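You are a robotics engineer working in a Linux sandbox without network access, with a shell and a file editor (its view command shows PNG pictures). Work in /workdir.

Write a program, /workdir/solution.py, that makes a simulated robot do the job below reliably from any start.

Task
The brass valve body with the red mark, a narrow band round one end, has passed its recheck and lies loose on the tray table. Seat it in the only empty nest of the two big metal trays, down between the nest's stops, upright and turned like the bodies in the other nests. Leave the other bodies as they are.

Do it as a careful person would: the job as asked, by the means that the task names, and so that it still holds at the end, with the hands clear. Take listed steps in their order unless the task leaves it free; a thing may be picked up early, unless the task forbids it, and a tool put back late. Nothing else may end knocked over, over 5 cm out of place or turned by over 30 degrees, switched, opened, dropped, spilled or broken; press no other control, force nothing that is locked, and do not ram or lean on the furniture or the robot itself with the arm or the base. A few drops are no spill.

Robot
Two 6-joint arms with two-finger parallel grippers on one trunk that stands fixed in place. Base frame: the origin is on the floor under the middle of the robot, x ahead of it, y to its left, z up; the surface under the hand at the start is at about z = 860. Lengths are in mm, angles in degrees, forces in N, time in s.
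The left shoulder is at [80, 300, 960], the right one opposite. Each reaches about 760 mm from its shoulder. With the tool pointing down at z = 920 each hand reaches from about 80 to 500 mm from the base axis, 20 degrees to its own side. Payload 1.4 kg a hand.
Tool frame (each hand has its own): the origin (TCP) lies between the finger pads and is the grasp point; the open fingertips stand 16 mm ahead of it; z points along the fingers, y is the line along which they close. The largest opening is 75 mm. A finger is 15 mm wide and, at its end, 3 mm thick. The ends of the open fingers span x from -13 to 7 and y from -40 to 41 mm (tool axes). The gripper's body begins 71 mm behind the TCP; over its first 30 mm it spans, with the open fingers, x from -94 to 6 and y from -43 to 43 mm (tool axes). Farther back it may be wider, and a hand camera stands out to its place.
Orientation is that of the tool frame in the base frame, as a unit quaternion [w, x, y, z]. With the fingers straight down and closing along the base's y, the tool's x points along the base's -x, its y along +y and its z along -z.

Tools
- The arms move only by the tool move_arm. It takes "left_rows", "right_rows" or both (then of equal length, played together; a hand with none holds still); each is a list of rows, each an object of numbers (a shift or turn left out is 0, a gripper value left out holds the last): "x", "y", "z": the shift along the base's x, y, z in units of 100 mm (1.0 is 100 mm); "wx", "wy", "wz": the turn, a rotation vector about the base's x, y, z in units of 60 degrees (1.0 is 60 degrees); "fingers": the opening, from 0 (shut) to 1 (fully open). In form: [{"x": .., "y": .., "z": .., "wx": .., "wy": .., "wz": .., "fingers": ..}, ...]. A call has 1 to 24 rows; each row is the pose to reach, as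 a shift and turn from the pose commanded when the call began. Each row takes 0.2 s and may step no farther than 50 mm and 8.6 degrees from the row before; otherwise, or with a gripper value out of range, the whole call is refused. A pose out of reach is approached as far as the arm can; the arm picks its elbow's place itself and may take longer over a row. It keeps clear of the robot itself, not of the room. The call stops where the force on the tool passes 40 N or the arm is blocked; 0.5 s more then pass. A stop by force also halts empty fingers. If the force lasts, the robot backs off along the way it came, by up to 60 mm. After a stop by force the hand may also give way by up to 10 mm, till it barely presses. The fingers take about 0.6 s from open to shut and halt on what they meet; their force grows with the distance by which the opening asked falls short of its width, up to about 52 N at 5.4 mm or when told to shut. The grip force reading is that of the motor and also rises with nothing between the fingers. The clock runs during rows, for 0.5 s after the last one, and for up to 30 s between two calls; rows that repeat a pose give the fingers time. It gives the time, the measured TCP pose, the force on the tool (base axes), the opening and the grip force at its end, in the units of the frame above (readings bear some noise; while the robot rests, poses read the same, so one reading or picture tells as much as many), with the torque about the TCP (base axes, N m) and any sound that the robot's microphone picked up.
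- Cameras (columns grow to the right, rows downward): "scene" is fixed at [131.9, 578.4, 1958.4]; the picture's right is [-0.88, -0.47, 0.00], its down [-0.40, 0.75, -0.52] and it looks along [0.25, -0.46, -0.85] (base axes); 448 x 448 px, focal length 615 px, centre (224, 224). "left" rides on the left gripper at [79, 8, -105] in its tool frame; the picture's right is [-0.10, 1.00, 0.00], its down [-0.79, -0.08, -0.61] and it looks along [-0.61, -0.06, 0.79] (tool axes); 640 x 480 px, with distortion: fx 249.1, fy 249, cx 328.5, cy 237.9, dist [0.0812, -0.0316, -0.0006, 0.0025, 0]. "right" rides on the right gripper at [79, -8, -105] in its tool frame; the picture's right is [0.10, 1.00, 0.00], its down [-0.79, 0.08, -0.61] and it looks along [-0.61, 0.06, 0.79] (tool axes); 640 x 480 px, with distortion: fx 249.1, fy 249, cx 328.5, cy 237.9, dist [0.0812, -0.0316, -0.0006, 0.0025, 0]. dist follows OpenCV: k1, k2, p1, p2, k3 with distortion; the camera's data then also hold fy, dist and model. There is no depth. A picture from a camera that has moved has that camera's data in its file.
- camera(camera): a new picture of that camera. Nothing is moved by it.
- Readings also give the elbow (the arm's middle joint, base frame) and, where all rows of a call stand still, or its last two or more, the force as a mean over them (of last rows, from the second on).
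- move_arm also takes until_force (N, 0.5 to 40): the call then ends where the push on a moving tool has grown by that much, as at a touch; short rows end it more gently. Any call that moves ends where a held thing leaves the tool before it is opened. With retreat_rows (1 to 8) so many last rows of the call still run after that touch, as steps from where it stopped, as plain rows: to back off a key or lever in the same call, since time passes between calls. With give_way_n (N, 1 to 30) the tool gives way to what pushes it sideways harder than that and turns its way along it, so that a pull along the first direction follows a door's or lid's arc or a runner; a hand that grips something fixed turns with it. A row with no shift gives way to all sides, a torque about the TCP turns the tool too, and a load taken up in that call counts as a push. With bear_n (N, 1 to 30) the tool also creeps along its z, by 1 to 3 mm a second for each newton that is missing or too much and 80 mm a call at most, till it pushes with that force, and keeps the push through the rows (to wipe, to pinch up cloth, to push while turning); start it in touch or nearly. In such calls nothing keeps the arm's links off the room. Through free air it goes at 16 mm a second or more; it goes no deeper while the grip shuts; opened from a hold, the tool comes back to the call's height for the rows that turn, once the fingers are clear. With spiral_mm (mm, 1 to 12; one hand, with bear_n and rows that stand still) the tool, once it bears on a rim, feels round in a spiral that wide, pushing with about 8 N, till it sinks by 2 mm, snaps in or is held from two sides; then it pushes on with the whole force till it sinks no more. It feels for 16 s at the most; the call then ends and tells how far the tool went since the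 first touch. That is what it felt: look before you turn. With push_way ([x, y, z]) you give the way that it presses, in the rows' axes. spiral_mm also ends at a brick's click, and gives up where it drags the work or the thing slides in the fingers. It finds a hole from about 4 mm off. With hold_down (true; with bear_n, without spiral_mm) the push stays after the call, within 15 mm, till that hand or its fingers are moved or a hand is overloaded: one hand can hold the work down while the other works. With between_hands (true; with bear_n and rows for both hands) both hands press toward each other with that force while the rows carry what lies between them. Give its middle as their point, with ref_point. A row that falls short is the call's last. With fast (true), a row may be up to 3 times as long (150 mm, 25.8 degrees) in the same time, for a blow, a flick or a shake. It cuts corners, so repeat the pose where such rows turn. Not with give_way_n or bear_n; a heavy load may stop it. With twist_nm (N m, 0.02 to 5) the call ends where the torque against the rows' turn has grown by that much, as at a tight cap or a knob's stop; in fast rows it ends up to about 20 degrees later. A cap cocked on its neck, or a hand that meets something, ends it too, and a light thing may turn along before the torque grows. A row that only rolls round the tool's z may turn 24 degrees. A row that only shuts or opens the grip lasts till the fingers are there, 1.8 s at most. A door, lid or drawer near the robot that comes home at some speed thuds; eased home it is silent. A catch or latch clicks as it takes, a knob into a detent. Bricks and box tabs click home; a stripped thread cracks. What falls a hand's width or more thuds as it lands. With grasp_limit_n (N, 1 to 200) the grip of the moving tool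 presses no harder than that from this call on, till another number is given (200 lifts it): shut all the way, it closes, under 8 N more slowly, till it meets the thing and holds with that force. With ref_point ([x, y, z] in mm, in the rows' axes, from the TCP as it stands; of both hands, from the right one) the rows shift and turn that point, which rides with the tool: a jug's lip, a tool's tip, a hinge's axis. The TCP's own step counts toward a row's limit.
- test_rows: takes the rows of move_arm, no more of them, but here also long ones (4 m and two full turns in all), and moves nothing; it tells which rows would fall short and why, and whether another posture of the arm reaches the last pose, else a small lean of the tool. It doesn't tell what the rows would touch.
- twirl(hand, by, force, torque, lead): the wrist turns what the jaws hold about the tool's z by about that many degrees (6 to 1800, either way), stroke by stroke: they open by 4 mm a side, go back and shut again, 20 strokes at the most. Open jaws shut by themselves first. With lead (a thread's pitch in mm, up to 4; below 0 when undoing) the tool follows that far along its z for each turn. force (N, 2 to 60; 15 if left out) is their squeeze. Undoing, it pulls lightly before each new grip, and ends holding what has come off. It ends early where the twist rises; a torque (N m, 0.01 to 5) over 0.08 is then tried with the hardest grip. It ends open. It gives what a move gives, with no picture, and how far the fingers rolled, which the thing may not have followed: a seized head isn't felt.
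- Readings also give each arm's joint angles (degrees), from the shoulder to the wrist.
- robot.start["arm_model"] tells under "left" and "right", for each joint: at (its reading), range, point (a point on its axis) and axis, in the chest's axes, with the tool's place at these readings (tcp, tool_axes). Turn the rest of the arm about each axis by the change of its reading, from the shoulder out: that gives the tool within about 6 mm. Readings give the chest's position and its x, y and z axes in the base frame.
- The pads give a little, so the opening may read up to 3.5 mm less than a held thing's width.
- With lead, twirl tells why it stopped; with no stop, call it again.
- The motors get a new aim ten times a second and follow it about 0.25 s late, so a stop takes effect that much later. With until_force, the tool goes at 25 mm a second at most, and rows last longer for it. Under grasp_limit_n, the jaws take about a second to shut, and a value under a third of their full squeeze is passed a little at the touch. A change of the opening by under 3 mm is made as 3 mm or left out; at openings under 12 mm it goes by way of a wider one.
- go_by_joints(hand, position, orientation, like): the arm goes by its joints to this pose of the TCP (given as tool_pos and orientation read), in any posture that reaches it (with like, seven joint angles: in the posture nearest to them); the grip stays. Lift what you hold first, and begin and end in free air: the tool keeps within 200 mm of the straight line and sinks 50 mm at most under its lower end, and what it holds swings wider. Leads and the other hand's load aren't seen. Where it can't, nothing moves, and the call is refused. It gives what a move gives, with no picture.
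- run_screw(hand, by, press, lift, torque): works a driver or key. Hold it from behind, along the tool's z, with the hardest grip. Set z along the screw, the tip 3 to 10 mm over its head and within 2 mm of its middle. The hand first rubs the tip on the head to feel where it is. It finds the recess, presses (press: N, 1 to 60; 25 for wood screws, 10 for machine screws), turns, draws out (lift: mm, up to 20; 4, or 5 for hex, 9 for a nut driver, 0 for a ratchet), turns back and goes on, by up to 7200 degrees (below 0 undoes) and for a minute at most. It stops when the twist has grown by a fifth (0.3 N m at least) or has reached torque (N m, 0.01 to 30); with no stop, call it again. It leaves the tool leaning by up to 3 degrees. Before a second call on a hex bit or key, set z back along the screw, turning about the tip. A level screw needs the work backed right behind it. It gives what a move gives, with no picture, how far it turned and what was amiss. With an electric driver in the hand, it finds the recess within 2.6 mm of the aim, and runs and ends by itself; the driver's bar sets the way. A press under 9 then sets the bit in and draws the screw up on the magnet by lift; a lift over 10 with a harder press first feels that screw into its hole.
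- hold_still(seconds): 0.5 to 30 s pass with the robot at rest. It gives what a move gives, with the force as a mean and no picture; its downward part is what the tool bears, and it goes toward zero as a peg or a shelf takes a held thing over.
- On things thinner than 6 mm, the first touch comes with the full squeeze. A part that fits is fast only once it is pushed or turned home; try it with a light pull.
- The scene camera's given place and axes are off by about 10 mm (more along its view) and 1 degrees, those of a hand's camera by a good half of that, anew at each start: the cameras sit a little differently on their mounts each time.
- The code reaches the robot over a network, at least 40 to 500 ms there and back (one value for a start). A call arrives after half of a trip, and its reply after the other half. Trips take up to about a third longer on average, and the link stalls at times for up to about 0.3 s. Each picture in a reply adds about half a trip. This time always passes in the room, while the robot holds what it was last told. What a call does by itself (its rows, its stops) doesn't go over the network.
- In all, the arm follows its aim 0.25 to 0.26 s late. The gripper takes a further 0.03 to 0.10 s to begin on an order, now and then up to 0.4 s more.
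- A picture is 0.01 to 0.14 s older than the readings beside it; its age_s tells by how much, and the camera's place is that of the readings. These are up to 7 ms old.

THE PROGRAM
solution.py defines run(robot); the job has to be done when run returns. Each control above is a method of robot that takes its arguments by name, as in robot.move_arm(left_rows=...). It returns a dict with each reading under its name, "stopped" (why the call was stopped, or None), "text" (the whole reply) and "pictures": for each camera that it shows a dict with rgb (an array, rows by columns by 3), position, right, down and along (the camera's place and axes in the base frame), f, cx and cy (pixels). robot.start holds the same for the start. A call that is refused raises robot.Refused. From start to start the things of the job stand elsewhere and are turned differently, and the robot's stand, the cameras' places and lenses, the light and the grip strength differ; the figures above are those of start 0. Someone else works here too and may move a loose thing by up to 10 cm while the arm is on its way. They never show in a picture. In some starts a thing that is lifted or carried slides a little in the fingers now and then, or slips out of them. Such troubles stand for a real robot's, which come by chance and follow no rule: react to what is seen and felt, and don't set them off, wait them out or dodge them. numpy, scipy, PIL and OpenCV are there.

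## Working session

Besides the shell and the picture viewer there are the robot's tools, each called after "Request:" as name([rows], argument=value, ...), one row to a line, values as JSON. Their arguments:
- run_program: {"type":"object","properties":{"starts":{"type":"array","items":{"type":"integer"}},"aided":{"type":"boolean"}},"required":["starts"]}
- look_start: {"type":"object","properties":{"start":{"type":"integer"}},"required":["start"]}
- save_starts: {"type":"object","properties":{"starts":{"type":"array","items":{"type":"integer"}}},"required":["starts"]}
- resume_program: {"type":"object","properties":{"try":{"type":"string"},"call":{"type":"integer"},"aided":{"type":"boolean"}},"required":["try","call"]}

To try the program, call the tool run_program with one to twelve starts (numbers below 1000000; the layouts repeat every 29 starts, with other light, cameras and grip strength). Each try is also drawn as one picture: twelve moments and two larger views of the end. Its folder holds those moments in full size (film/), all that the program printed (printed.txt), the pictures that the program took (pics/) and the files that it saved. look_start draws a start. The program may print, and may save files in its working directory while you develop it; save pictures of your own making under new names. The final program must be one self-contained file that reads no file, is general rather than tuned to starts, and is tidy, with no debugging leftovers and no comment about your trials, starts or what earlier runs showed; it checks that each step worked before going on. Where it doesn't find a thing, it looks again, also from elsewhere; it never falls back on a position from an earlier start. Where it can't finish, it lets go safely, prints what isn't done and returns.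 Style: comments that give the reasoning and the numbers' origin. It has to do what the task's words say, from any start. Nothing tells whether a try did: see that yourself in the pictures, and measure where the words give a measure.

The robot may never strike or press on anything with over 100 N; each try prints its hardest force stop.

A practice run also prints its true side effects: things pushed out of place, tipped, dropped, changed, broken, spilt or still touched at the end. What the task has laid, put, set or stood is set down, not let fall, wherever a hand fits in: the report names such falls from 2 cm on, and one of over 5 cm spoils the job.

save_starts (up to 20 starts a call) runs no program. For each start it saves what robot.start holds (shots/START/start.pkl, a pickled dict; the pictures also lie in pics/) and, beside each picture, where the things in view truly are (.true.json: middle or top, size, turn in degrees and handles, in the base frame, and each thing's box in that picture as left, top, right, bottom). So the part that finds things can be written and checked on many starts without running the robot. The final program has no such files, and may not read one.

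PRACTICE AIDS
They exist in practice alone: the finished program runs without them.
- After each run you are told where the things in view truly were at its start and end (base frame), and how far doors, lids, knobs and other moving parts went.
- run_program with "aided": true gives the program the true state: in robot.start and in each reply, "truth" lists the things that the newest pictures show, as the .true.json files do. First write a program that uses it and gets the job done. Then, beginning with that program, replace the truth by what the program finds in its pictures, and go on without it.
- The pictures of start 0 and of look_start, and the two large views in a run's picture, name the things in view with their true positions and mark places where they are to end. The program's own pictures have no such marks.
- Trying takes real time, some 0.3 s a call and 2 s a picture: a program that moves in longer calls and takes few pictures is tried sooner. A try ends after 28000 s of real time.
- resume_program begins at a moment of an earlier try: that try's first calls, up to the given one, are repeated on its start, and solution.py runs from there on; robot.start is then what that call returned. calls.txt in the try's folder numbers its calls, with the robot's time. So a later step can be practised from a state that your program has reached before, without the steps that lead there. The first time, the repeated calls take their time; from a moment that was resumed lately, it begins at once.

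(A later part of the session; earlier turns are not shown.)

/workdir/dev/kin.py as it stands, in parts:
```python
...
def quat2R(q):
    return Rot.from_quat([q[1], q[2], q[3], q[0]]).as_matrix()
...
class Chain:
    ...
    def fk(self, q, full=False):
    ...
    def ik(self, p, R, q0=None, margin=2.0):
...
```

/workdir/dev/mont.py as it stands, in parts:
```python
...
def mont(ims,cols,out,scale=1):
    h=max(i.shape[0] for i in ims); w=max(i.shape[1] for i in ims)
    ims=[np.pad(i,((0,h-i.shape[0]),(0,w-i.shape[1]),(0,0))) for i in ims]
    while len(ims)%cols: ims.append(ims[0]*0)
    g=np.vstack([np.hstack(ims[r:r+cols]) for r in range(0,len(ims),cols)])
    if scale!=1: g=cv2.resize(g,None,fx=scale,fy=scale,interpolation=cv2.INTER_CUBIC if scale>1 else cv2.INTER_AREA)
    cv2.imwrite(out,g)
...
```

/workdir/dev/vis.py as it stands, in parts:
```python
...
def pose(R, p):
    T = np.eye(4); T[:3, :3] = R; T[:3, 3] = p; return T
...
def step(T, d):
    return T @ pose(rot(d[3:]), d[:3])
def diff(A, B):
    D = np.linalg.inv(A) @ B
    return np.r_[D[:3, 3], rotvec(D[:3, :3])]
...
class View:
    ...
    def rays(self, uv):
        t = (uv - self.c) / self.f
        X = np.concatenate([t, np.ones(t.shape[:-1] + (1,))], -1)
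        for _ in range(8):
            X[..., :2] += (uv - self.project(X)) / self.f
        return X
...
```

View /workdir/dev/a.png

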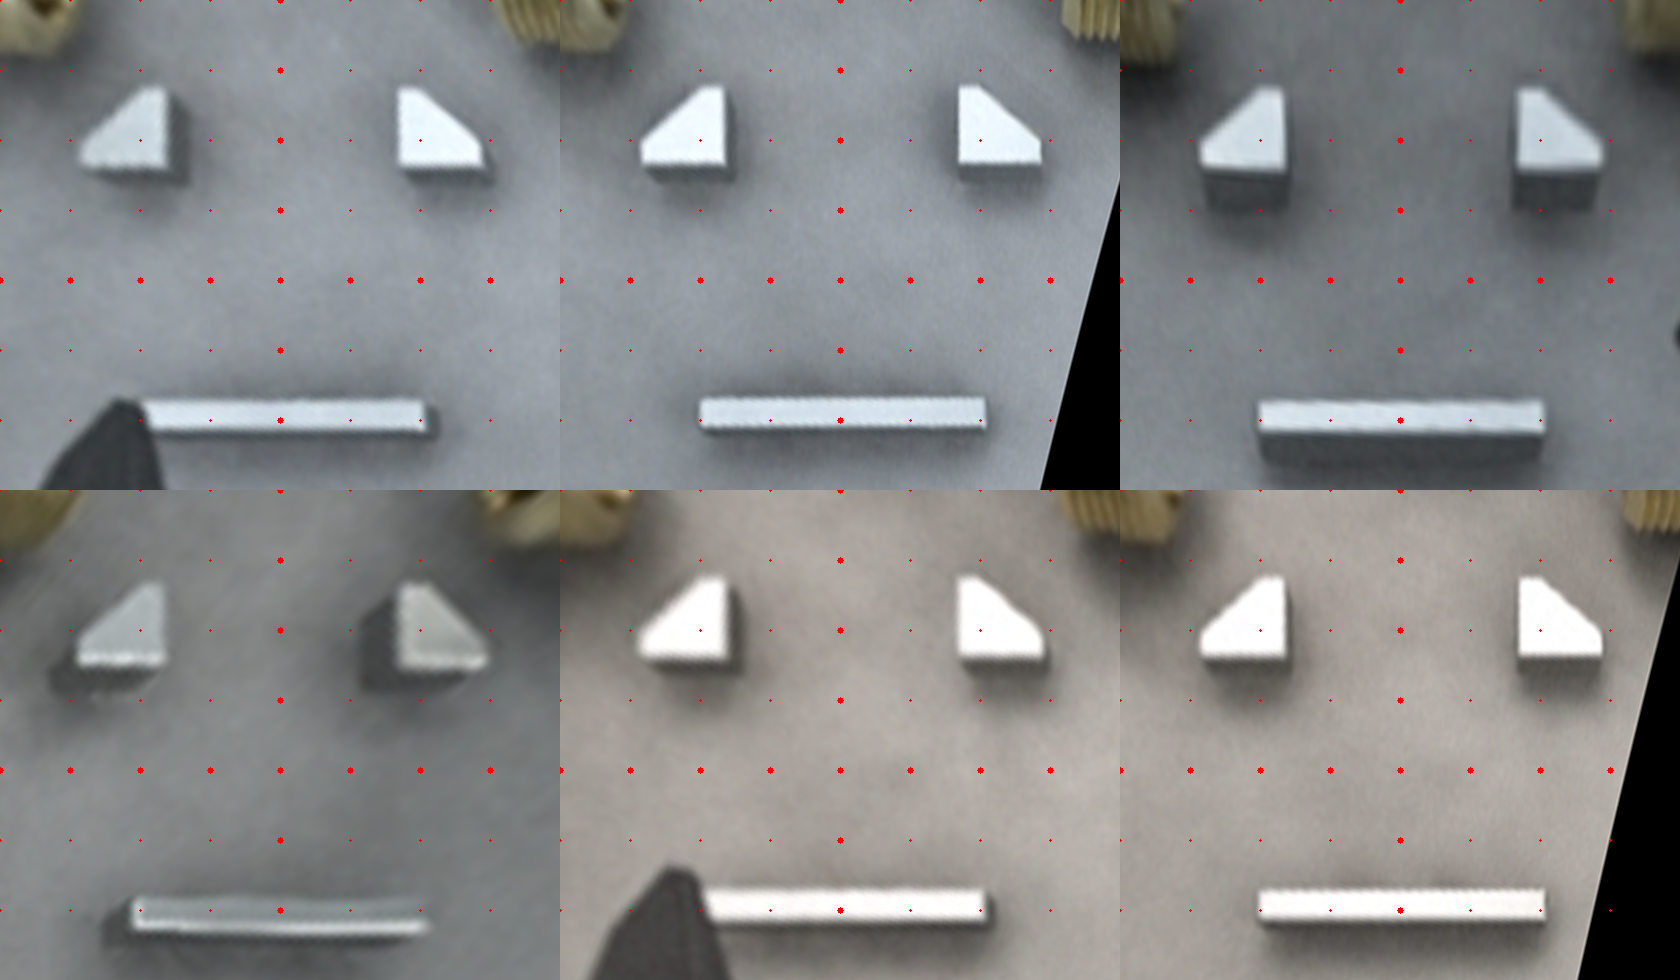

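```bash
cd /workdir; cat > dev/t5.py <<'EOF'
from caltray import *
out=pickle.load(open('dev/trayviews.pkl','rb'))
for f in ('runs/006_start4/log.pkl','runs/006_start2/log.pkl'):
    LOG,MOV=pickle.load(open(f,'rb'))
    for side in ('left','right'):
        ch=Chain(LOG[0][1],side); D=[]
        for v,T,poses,s,ff,i,Tn in out:
            if ff!=f or s!=side: continue
            r=LOG[i][1]['read']; Tt=pose(quat2R(r[side+'_orientation']),r[side+'_tool_pos'])
            q,_=ch.ik(Tt[:3,3],Tt[:3,:3],np.array(r[side+'_joint angles'])[Chain.J])
            D.append((q,inv(Tt)@v.T,T,Tn))
        print(side,'mount',D[0][1][:3,3],np.std([d[1][:3,3] for d in D],0))
        def res(x,pr=True):
            r=[]
            for q,M,T,Tn in D:
                p,R=ch.fk(q+x[:6]); C=step(pose(R,p+x[12:15])@M,x[6:12]*[1,1,1,.01745,.01745,.01745])
                d=diff(Tn,C@T); r.append(np.r_[d[:3]/1.5,np.degrees(d[3:])/0.5])
            r=np.array(r)
            return np.r_[r.ravel(),x/np.array([2,2,2,3,3,3,4,4,6,.5,.5,.5,3,3,3])] if pr else r*[1.5,1.5,1.5,.5,.5,.5]
        x=least_squares(res,np.zeros(15)).x; print(x); r=res(x,False); print(r.std(0), abs(r).max(0))
ims=[]
for i in (0,4,7,9,14,22):
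    s=pickle.load(open(f'shots/{i}/start.pkl','rb'))
    for side in ('left','right'):
        ims.append(cv2.resize(s['pictures'][side]['rgb'][180:300,210:450,::-1],None,fx=2,fy=2,interpolation=cv2.INTER_CUBIC))
mont(ims,4,'dev/a.png')
EOF
python3 dev/t5.py
```

```text
left mount [  79.26    8.69 -105.15] [0.52 0.59 0.3 ]
[ 0.07  1.41 -1.64  3.59  1.27  0.48 -0.45 -3.35  2.39 -0.64  0.05  0.04  4.63 -2.41 -0.28]
[1.16 0.83 1.22 0.5  0.15 0.23] [1.79 1.68 2.35 1.38 0.27 0.53]
right mount [  79.62   -8.58 -104.44] [0.34 0.39 0.28]
[ 1.88 -0.49  0.46 -2.26  5.29  1.84 -2.09  1.69 -3.27 -0.11 -0.43 -0.19 -4.    2.83 -1.87]
[1.22 0.97 0.73 0.46 0.33 0.38] [2.85 1.73 1.42 1.53 0.63 0.97]
left mount [  79.91    8.07 -104.91] [0.54 0.33 0.29]
[ 0.88  0.96 -0.88  2.27  2.61 -3.99  3.64  1.13  2.17 -0.58 -0.14 -0.11  5.22 -3.59  0.06]
[1.08 0.79 1.66 0.6  0.22 0.28] [1.65 1.47 4.21 1.57 0.55 0.62]
right mount [  79.24   -8.34 -104.53] [0.24 0.39 0.3 ]
[  0.93  -1.39   2.26  -3.73   1.14  -0.24   1.48  -1.49 -11.55  -0.14   0.04  -0.04  -4.89  -1.26  -0.86]
[1.27 1.89 1.09 0.82 0.29 0.4 ] [2.4  4.85 2.35 2.08 0.66 0.63]
```

View /workdir/dev/a.png

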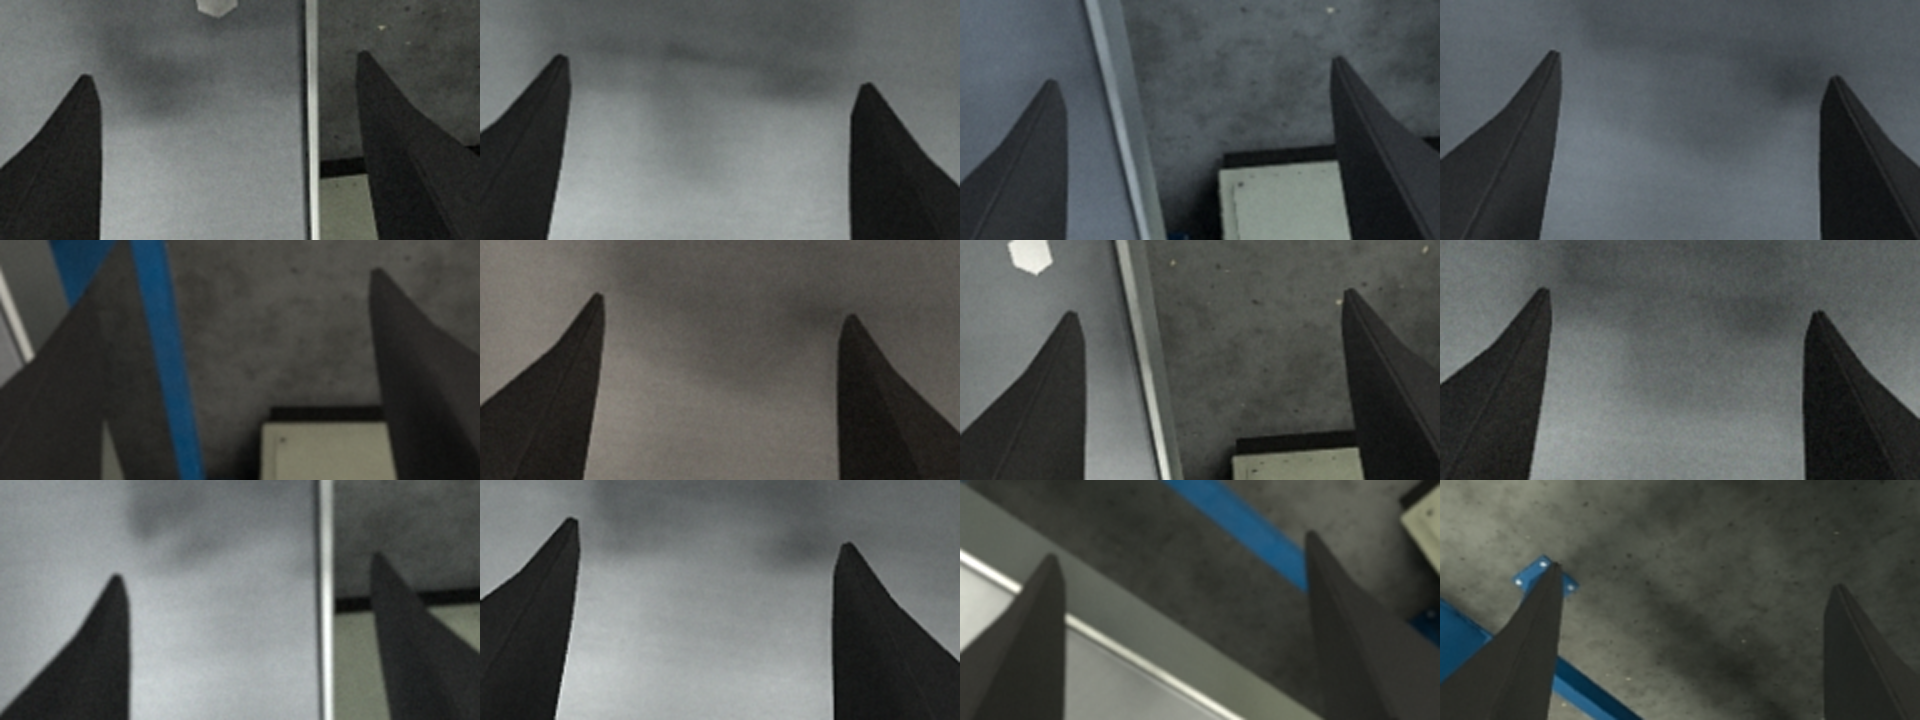

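```bash
cd /workdir; cat > dev/calfinger.py <<'EOF'
from caltray import *
# outline of the fingers in the right camera, by rows
res=[]
for i in range(29):
    s=pickle.load(open(f'shots/{i}/start.pkl','rb')); v=View(s['pictures']['right'])
    g=v.fl.mean(2); mid=np.median(g[230:300,300:350]); dark=np.median(g[290:320,205:225])
    if mid<2.2*dark or i in (22,28): continue
    th=(np.median(g[215:260,270:380])*0.9+dark)/2
    m=(g<th).astype(np.uint8); m[:185]=0; m[340:]=0
    n,lab=cv2.connectedComponents(m); o=[]
    for seed in ((305,215),(305,430)):
        mm=(lab==lab[seed]); ys,xs=np.nonzero(mm); y0=ys.min(); row=[np.mean(xs[ys<=y0+1]),y0-0.5]
        for dy in (4,10,20,35,55,80): xx=xs[ys==y0+dy]; row+=[xx.min()-.5,xx.max()+.5]
        o.append(row)
    res.append((v,np.array(o),s)); 
A=np.array([r[1] for r in res]); ok=(abs(A-np.median(A,0)).max((1,2))<16); print(ok.sum(),len(ok))
print(A[ok].mean(0)); print(A[ok].std(0))
res=[r for r,k in zip(res,ok) if k]
# mean rays in the tool frame
P=[]
for v,o,s in res:
    Tt=pose(quat2R(s['right_orientation']),s['right_tool_pos']); M=inv(Tt)@v.T
    pts=[[[f[0],f[1]]]+[[f[2+2*k+e],f[1]+dy] for e in (0,1) for k,dy in enumerate((4,10,20,35,55,80))] for f in o]
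    P.append(v.rays(np.array(pts))@M[:3,:3].T); c=M[:3,3]
print(c, M[:3,:3]); P=np.mean(P,0); c=np.array([79.3,-8.3,-104.8])
for f,sg in zip(P,(-1,1)):
    print('tip',c+f[0]*(sg*38.5-c[1])/f[0][1], c+f[0]*(16-c[2])/f[0][2])
    inner,outer=(f[7:],f[1:7]) if sg<0 else (f[1:7],f[7:])
    print('inner',[ (c+d*(sg*37.5-c[1])/d[1]).round(1).tolist() for d in inner])
    print('outer',[ (c+d*(5-c[0])/d[0]).round(1).tolist() for d in outer])
print(set(tuple(np.round([r[2]['pictures']['left']['f'],r[2]['pictures']['left']['cx'],r[2]['pictures']['left']['cy'],*r[2]['pictures']['left']['dist'][:2]],2).tolist()) for r in res[:5]))
EOF
python3 dev/calfinger.py
```

```text
17 27
[[258.82 206.56 253.62 262.44 248.62 262.91 240.85 262.56 225.62 260.79 199.62 258.09 167.09 253.91]
 [398.13 217.85 393.62 403.21 391.74 407.5  390.38 414.38 390.21 426.32 390.32 447.32 391.21 473.79]]
[[5.92 5.32 6.3  5.84 6.39 5.66 6.67 5.48 6.84 5.6  7.69 5.7  8.83 5.88]
 [4.84 5.09 4.56 4.98 4.6  5.17 4.39 5.37 4.47 5.77 4.45 6.52 4.51 7.43]]
[  79.16   -7.84 -104.68] [[ 0.1  -0.79 -0.61]
 [ 1.    0.08  0.06]
 [-0.   -0.61  0.79]]
tip [  6.92 -38.5   11.59] [  4.18 -39.64  16.  ]
inner [[2.6, -37.5, 14.7], [-1.4, -37.5, 14.7], [-6.5, -37.5, 12.1], [-12.3, -37.5, 5.6], [-19.3, -37.5, -3.5], [-26.2, -37.5, -15.4]]
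outer [[5.0, -41.1, 10.2], [5.0, -42.2, 4.1], [5.0, -43.6, -5.0], [5.0, -47.0, -17.1], [5.0, -52.7, -30.6], [5.0, -58.3, -43.9]]
tip [ 5.82 38.5  13.66] [ 4.37 39.42 16.  ]
inner [[1.6, 37.5, 15.8], [-2.7, 37.5, 15.7], [-8.0, 37.5, 12.9], [-13.9, 37.5, 6.1], [-21.1, 37.5, -3.1], [-28.8, 37.5, -14.8]]
outer [[5.0, 41.0, 11.2], [5.0, 42.0, 5.6], [5.0, 43.3, -3.0], [5.0, 45.9, -14.4], [5.0, 51.0, -26.9], [5.0, 56.3, -39.8]]
{(249.1, 328.5, 237.9, 0.08, -0.03)}
```

```bash
cd /workdir; cat > dev/t6.py <<'EOF'
import pickle,sys
sys.path.insert(0,'dev')
from kin import *
np.set_printoptions(precision=2,suppress=True,linewidth=150)
for f in ('runs/006_start4/log.pkl','runs/006_start2/log.pkl'):
  LOG,MOV=pickle.load(open(f,'rb'))
  for side in ('left','right'):
    ch=Chain(LOG[0][1],side); on=False; E=[]
    for m in MOV:
        if m[0]=='mark':
            on = not on and m[1]==side; continue
        if on:
            r=m[3]; qr=np.array(r[side+'_joint angles'])[Chain.J]
            qc,_=ch.ik(m[1],m[2],qr); qm,_=ch.ik(np.array(r[side+'_tool_pos']),quat2R(r[side+'_orientation']),qr)
            E.append(np.r_[qc-qm,np.array(r[side+'_tool_pos'])-m[1]])
    E=np.array(E); a=np.r_[E[3:8],E[31:]]; b=E[14:24]
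    print(side,'band',(a.mean(0)-b.mean(0))/2,'mid',(a.mean(0)+b.mean(0))/2,'sd',b.std(0))
EOF
python3 dev/t6.py
```

```text
left band [ 0.23  0.86 -0.26  0.34  0.35  0.39  0.55  1.65  8.01] mid [ 0.02 -0.09 -0.18  0.08  0.03  0.05 -0.    0.17 -2.07] sd [0.05 0.15 0.23 0.23 0.12 0.11 0.51 0.43 1.29]
right band [ 0.31  0.86 -0.26  0.47  0.44  0.43  1.17 -2.02  8.4 ] mid [ 0.01 -0.18  0.13 -0.12  0.02 -0.08  0.14  0.13 -1.36] sd [0.05 0.14 0.22 0.24 0.1  0.1  0.31 0.27 0.91]
left band [ 0.24  0.75 -0.12  0.36  0.34  0.4   1.1   1.63  7.96] mid [ 0.   -0.13 -0.11  0.11 -0.07  0.09  0.33  0.14 -1.92] sd [0.05 0.19 0.34 0.28 0.07 0.17 0.47 0.54 0.62]
right band [ 0.22  0.86 -0.17  0.34  0.41  0.39  0.67 -1.38  8.7 ] mid [ 0.05 -0.15 -0.05 -0.03  0.13  0.09  0.03 -0.2  -2.1 ] sd [0.04 0.16 0.28 0.36 0.1  0.11 0.35 0.29 0.88]
```

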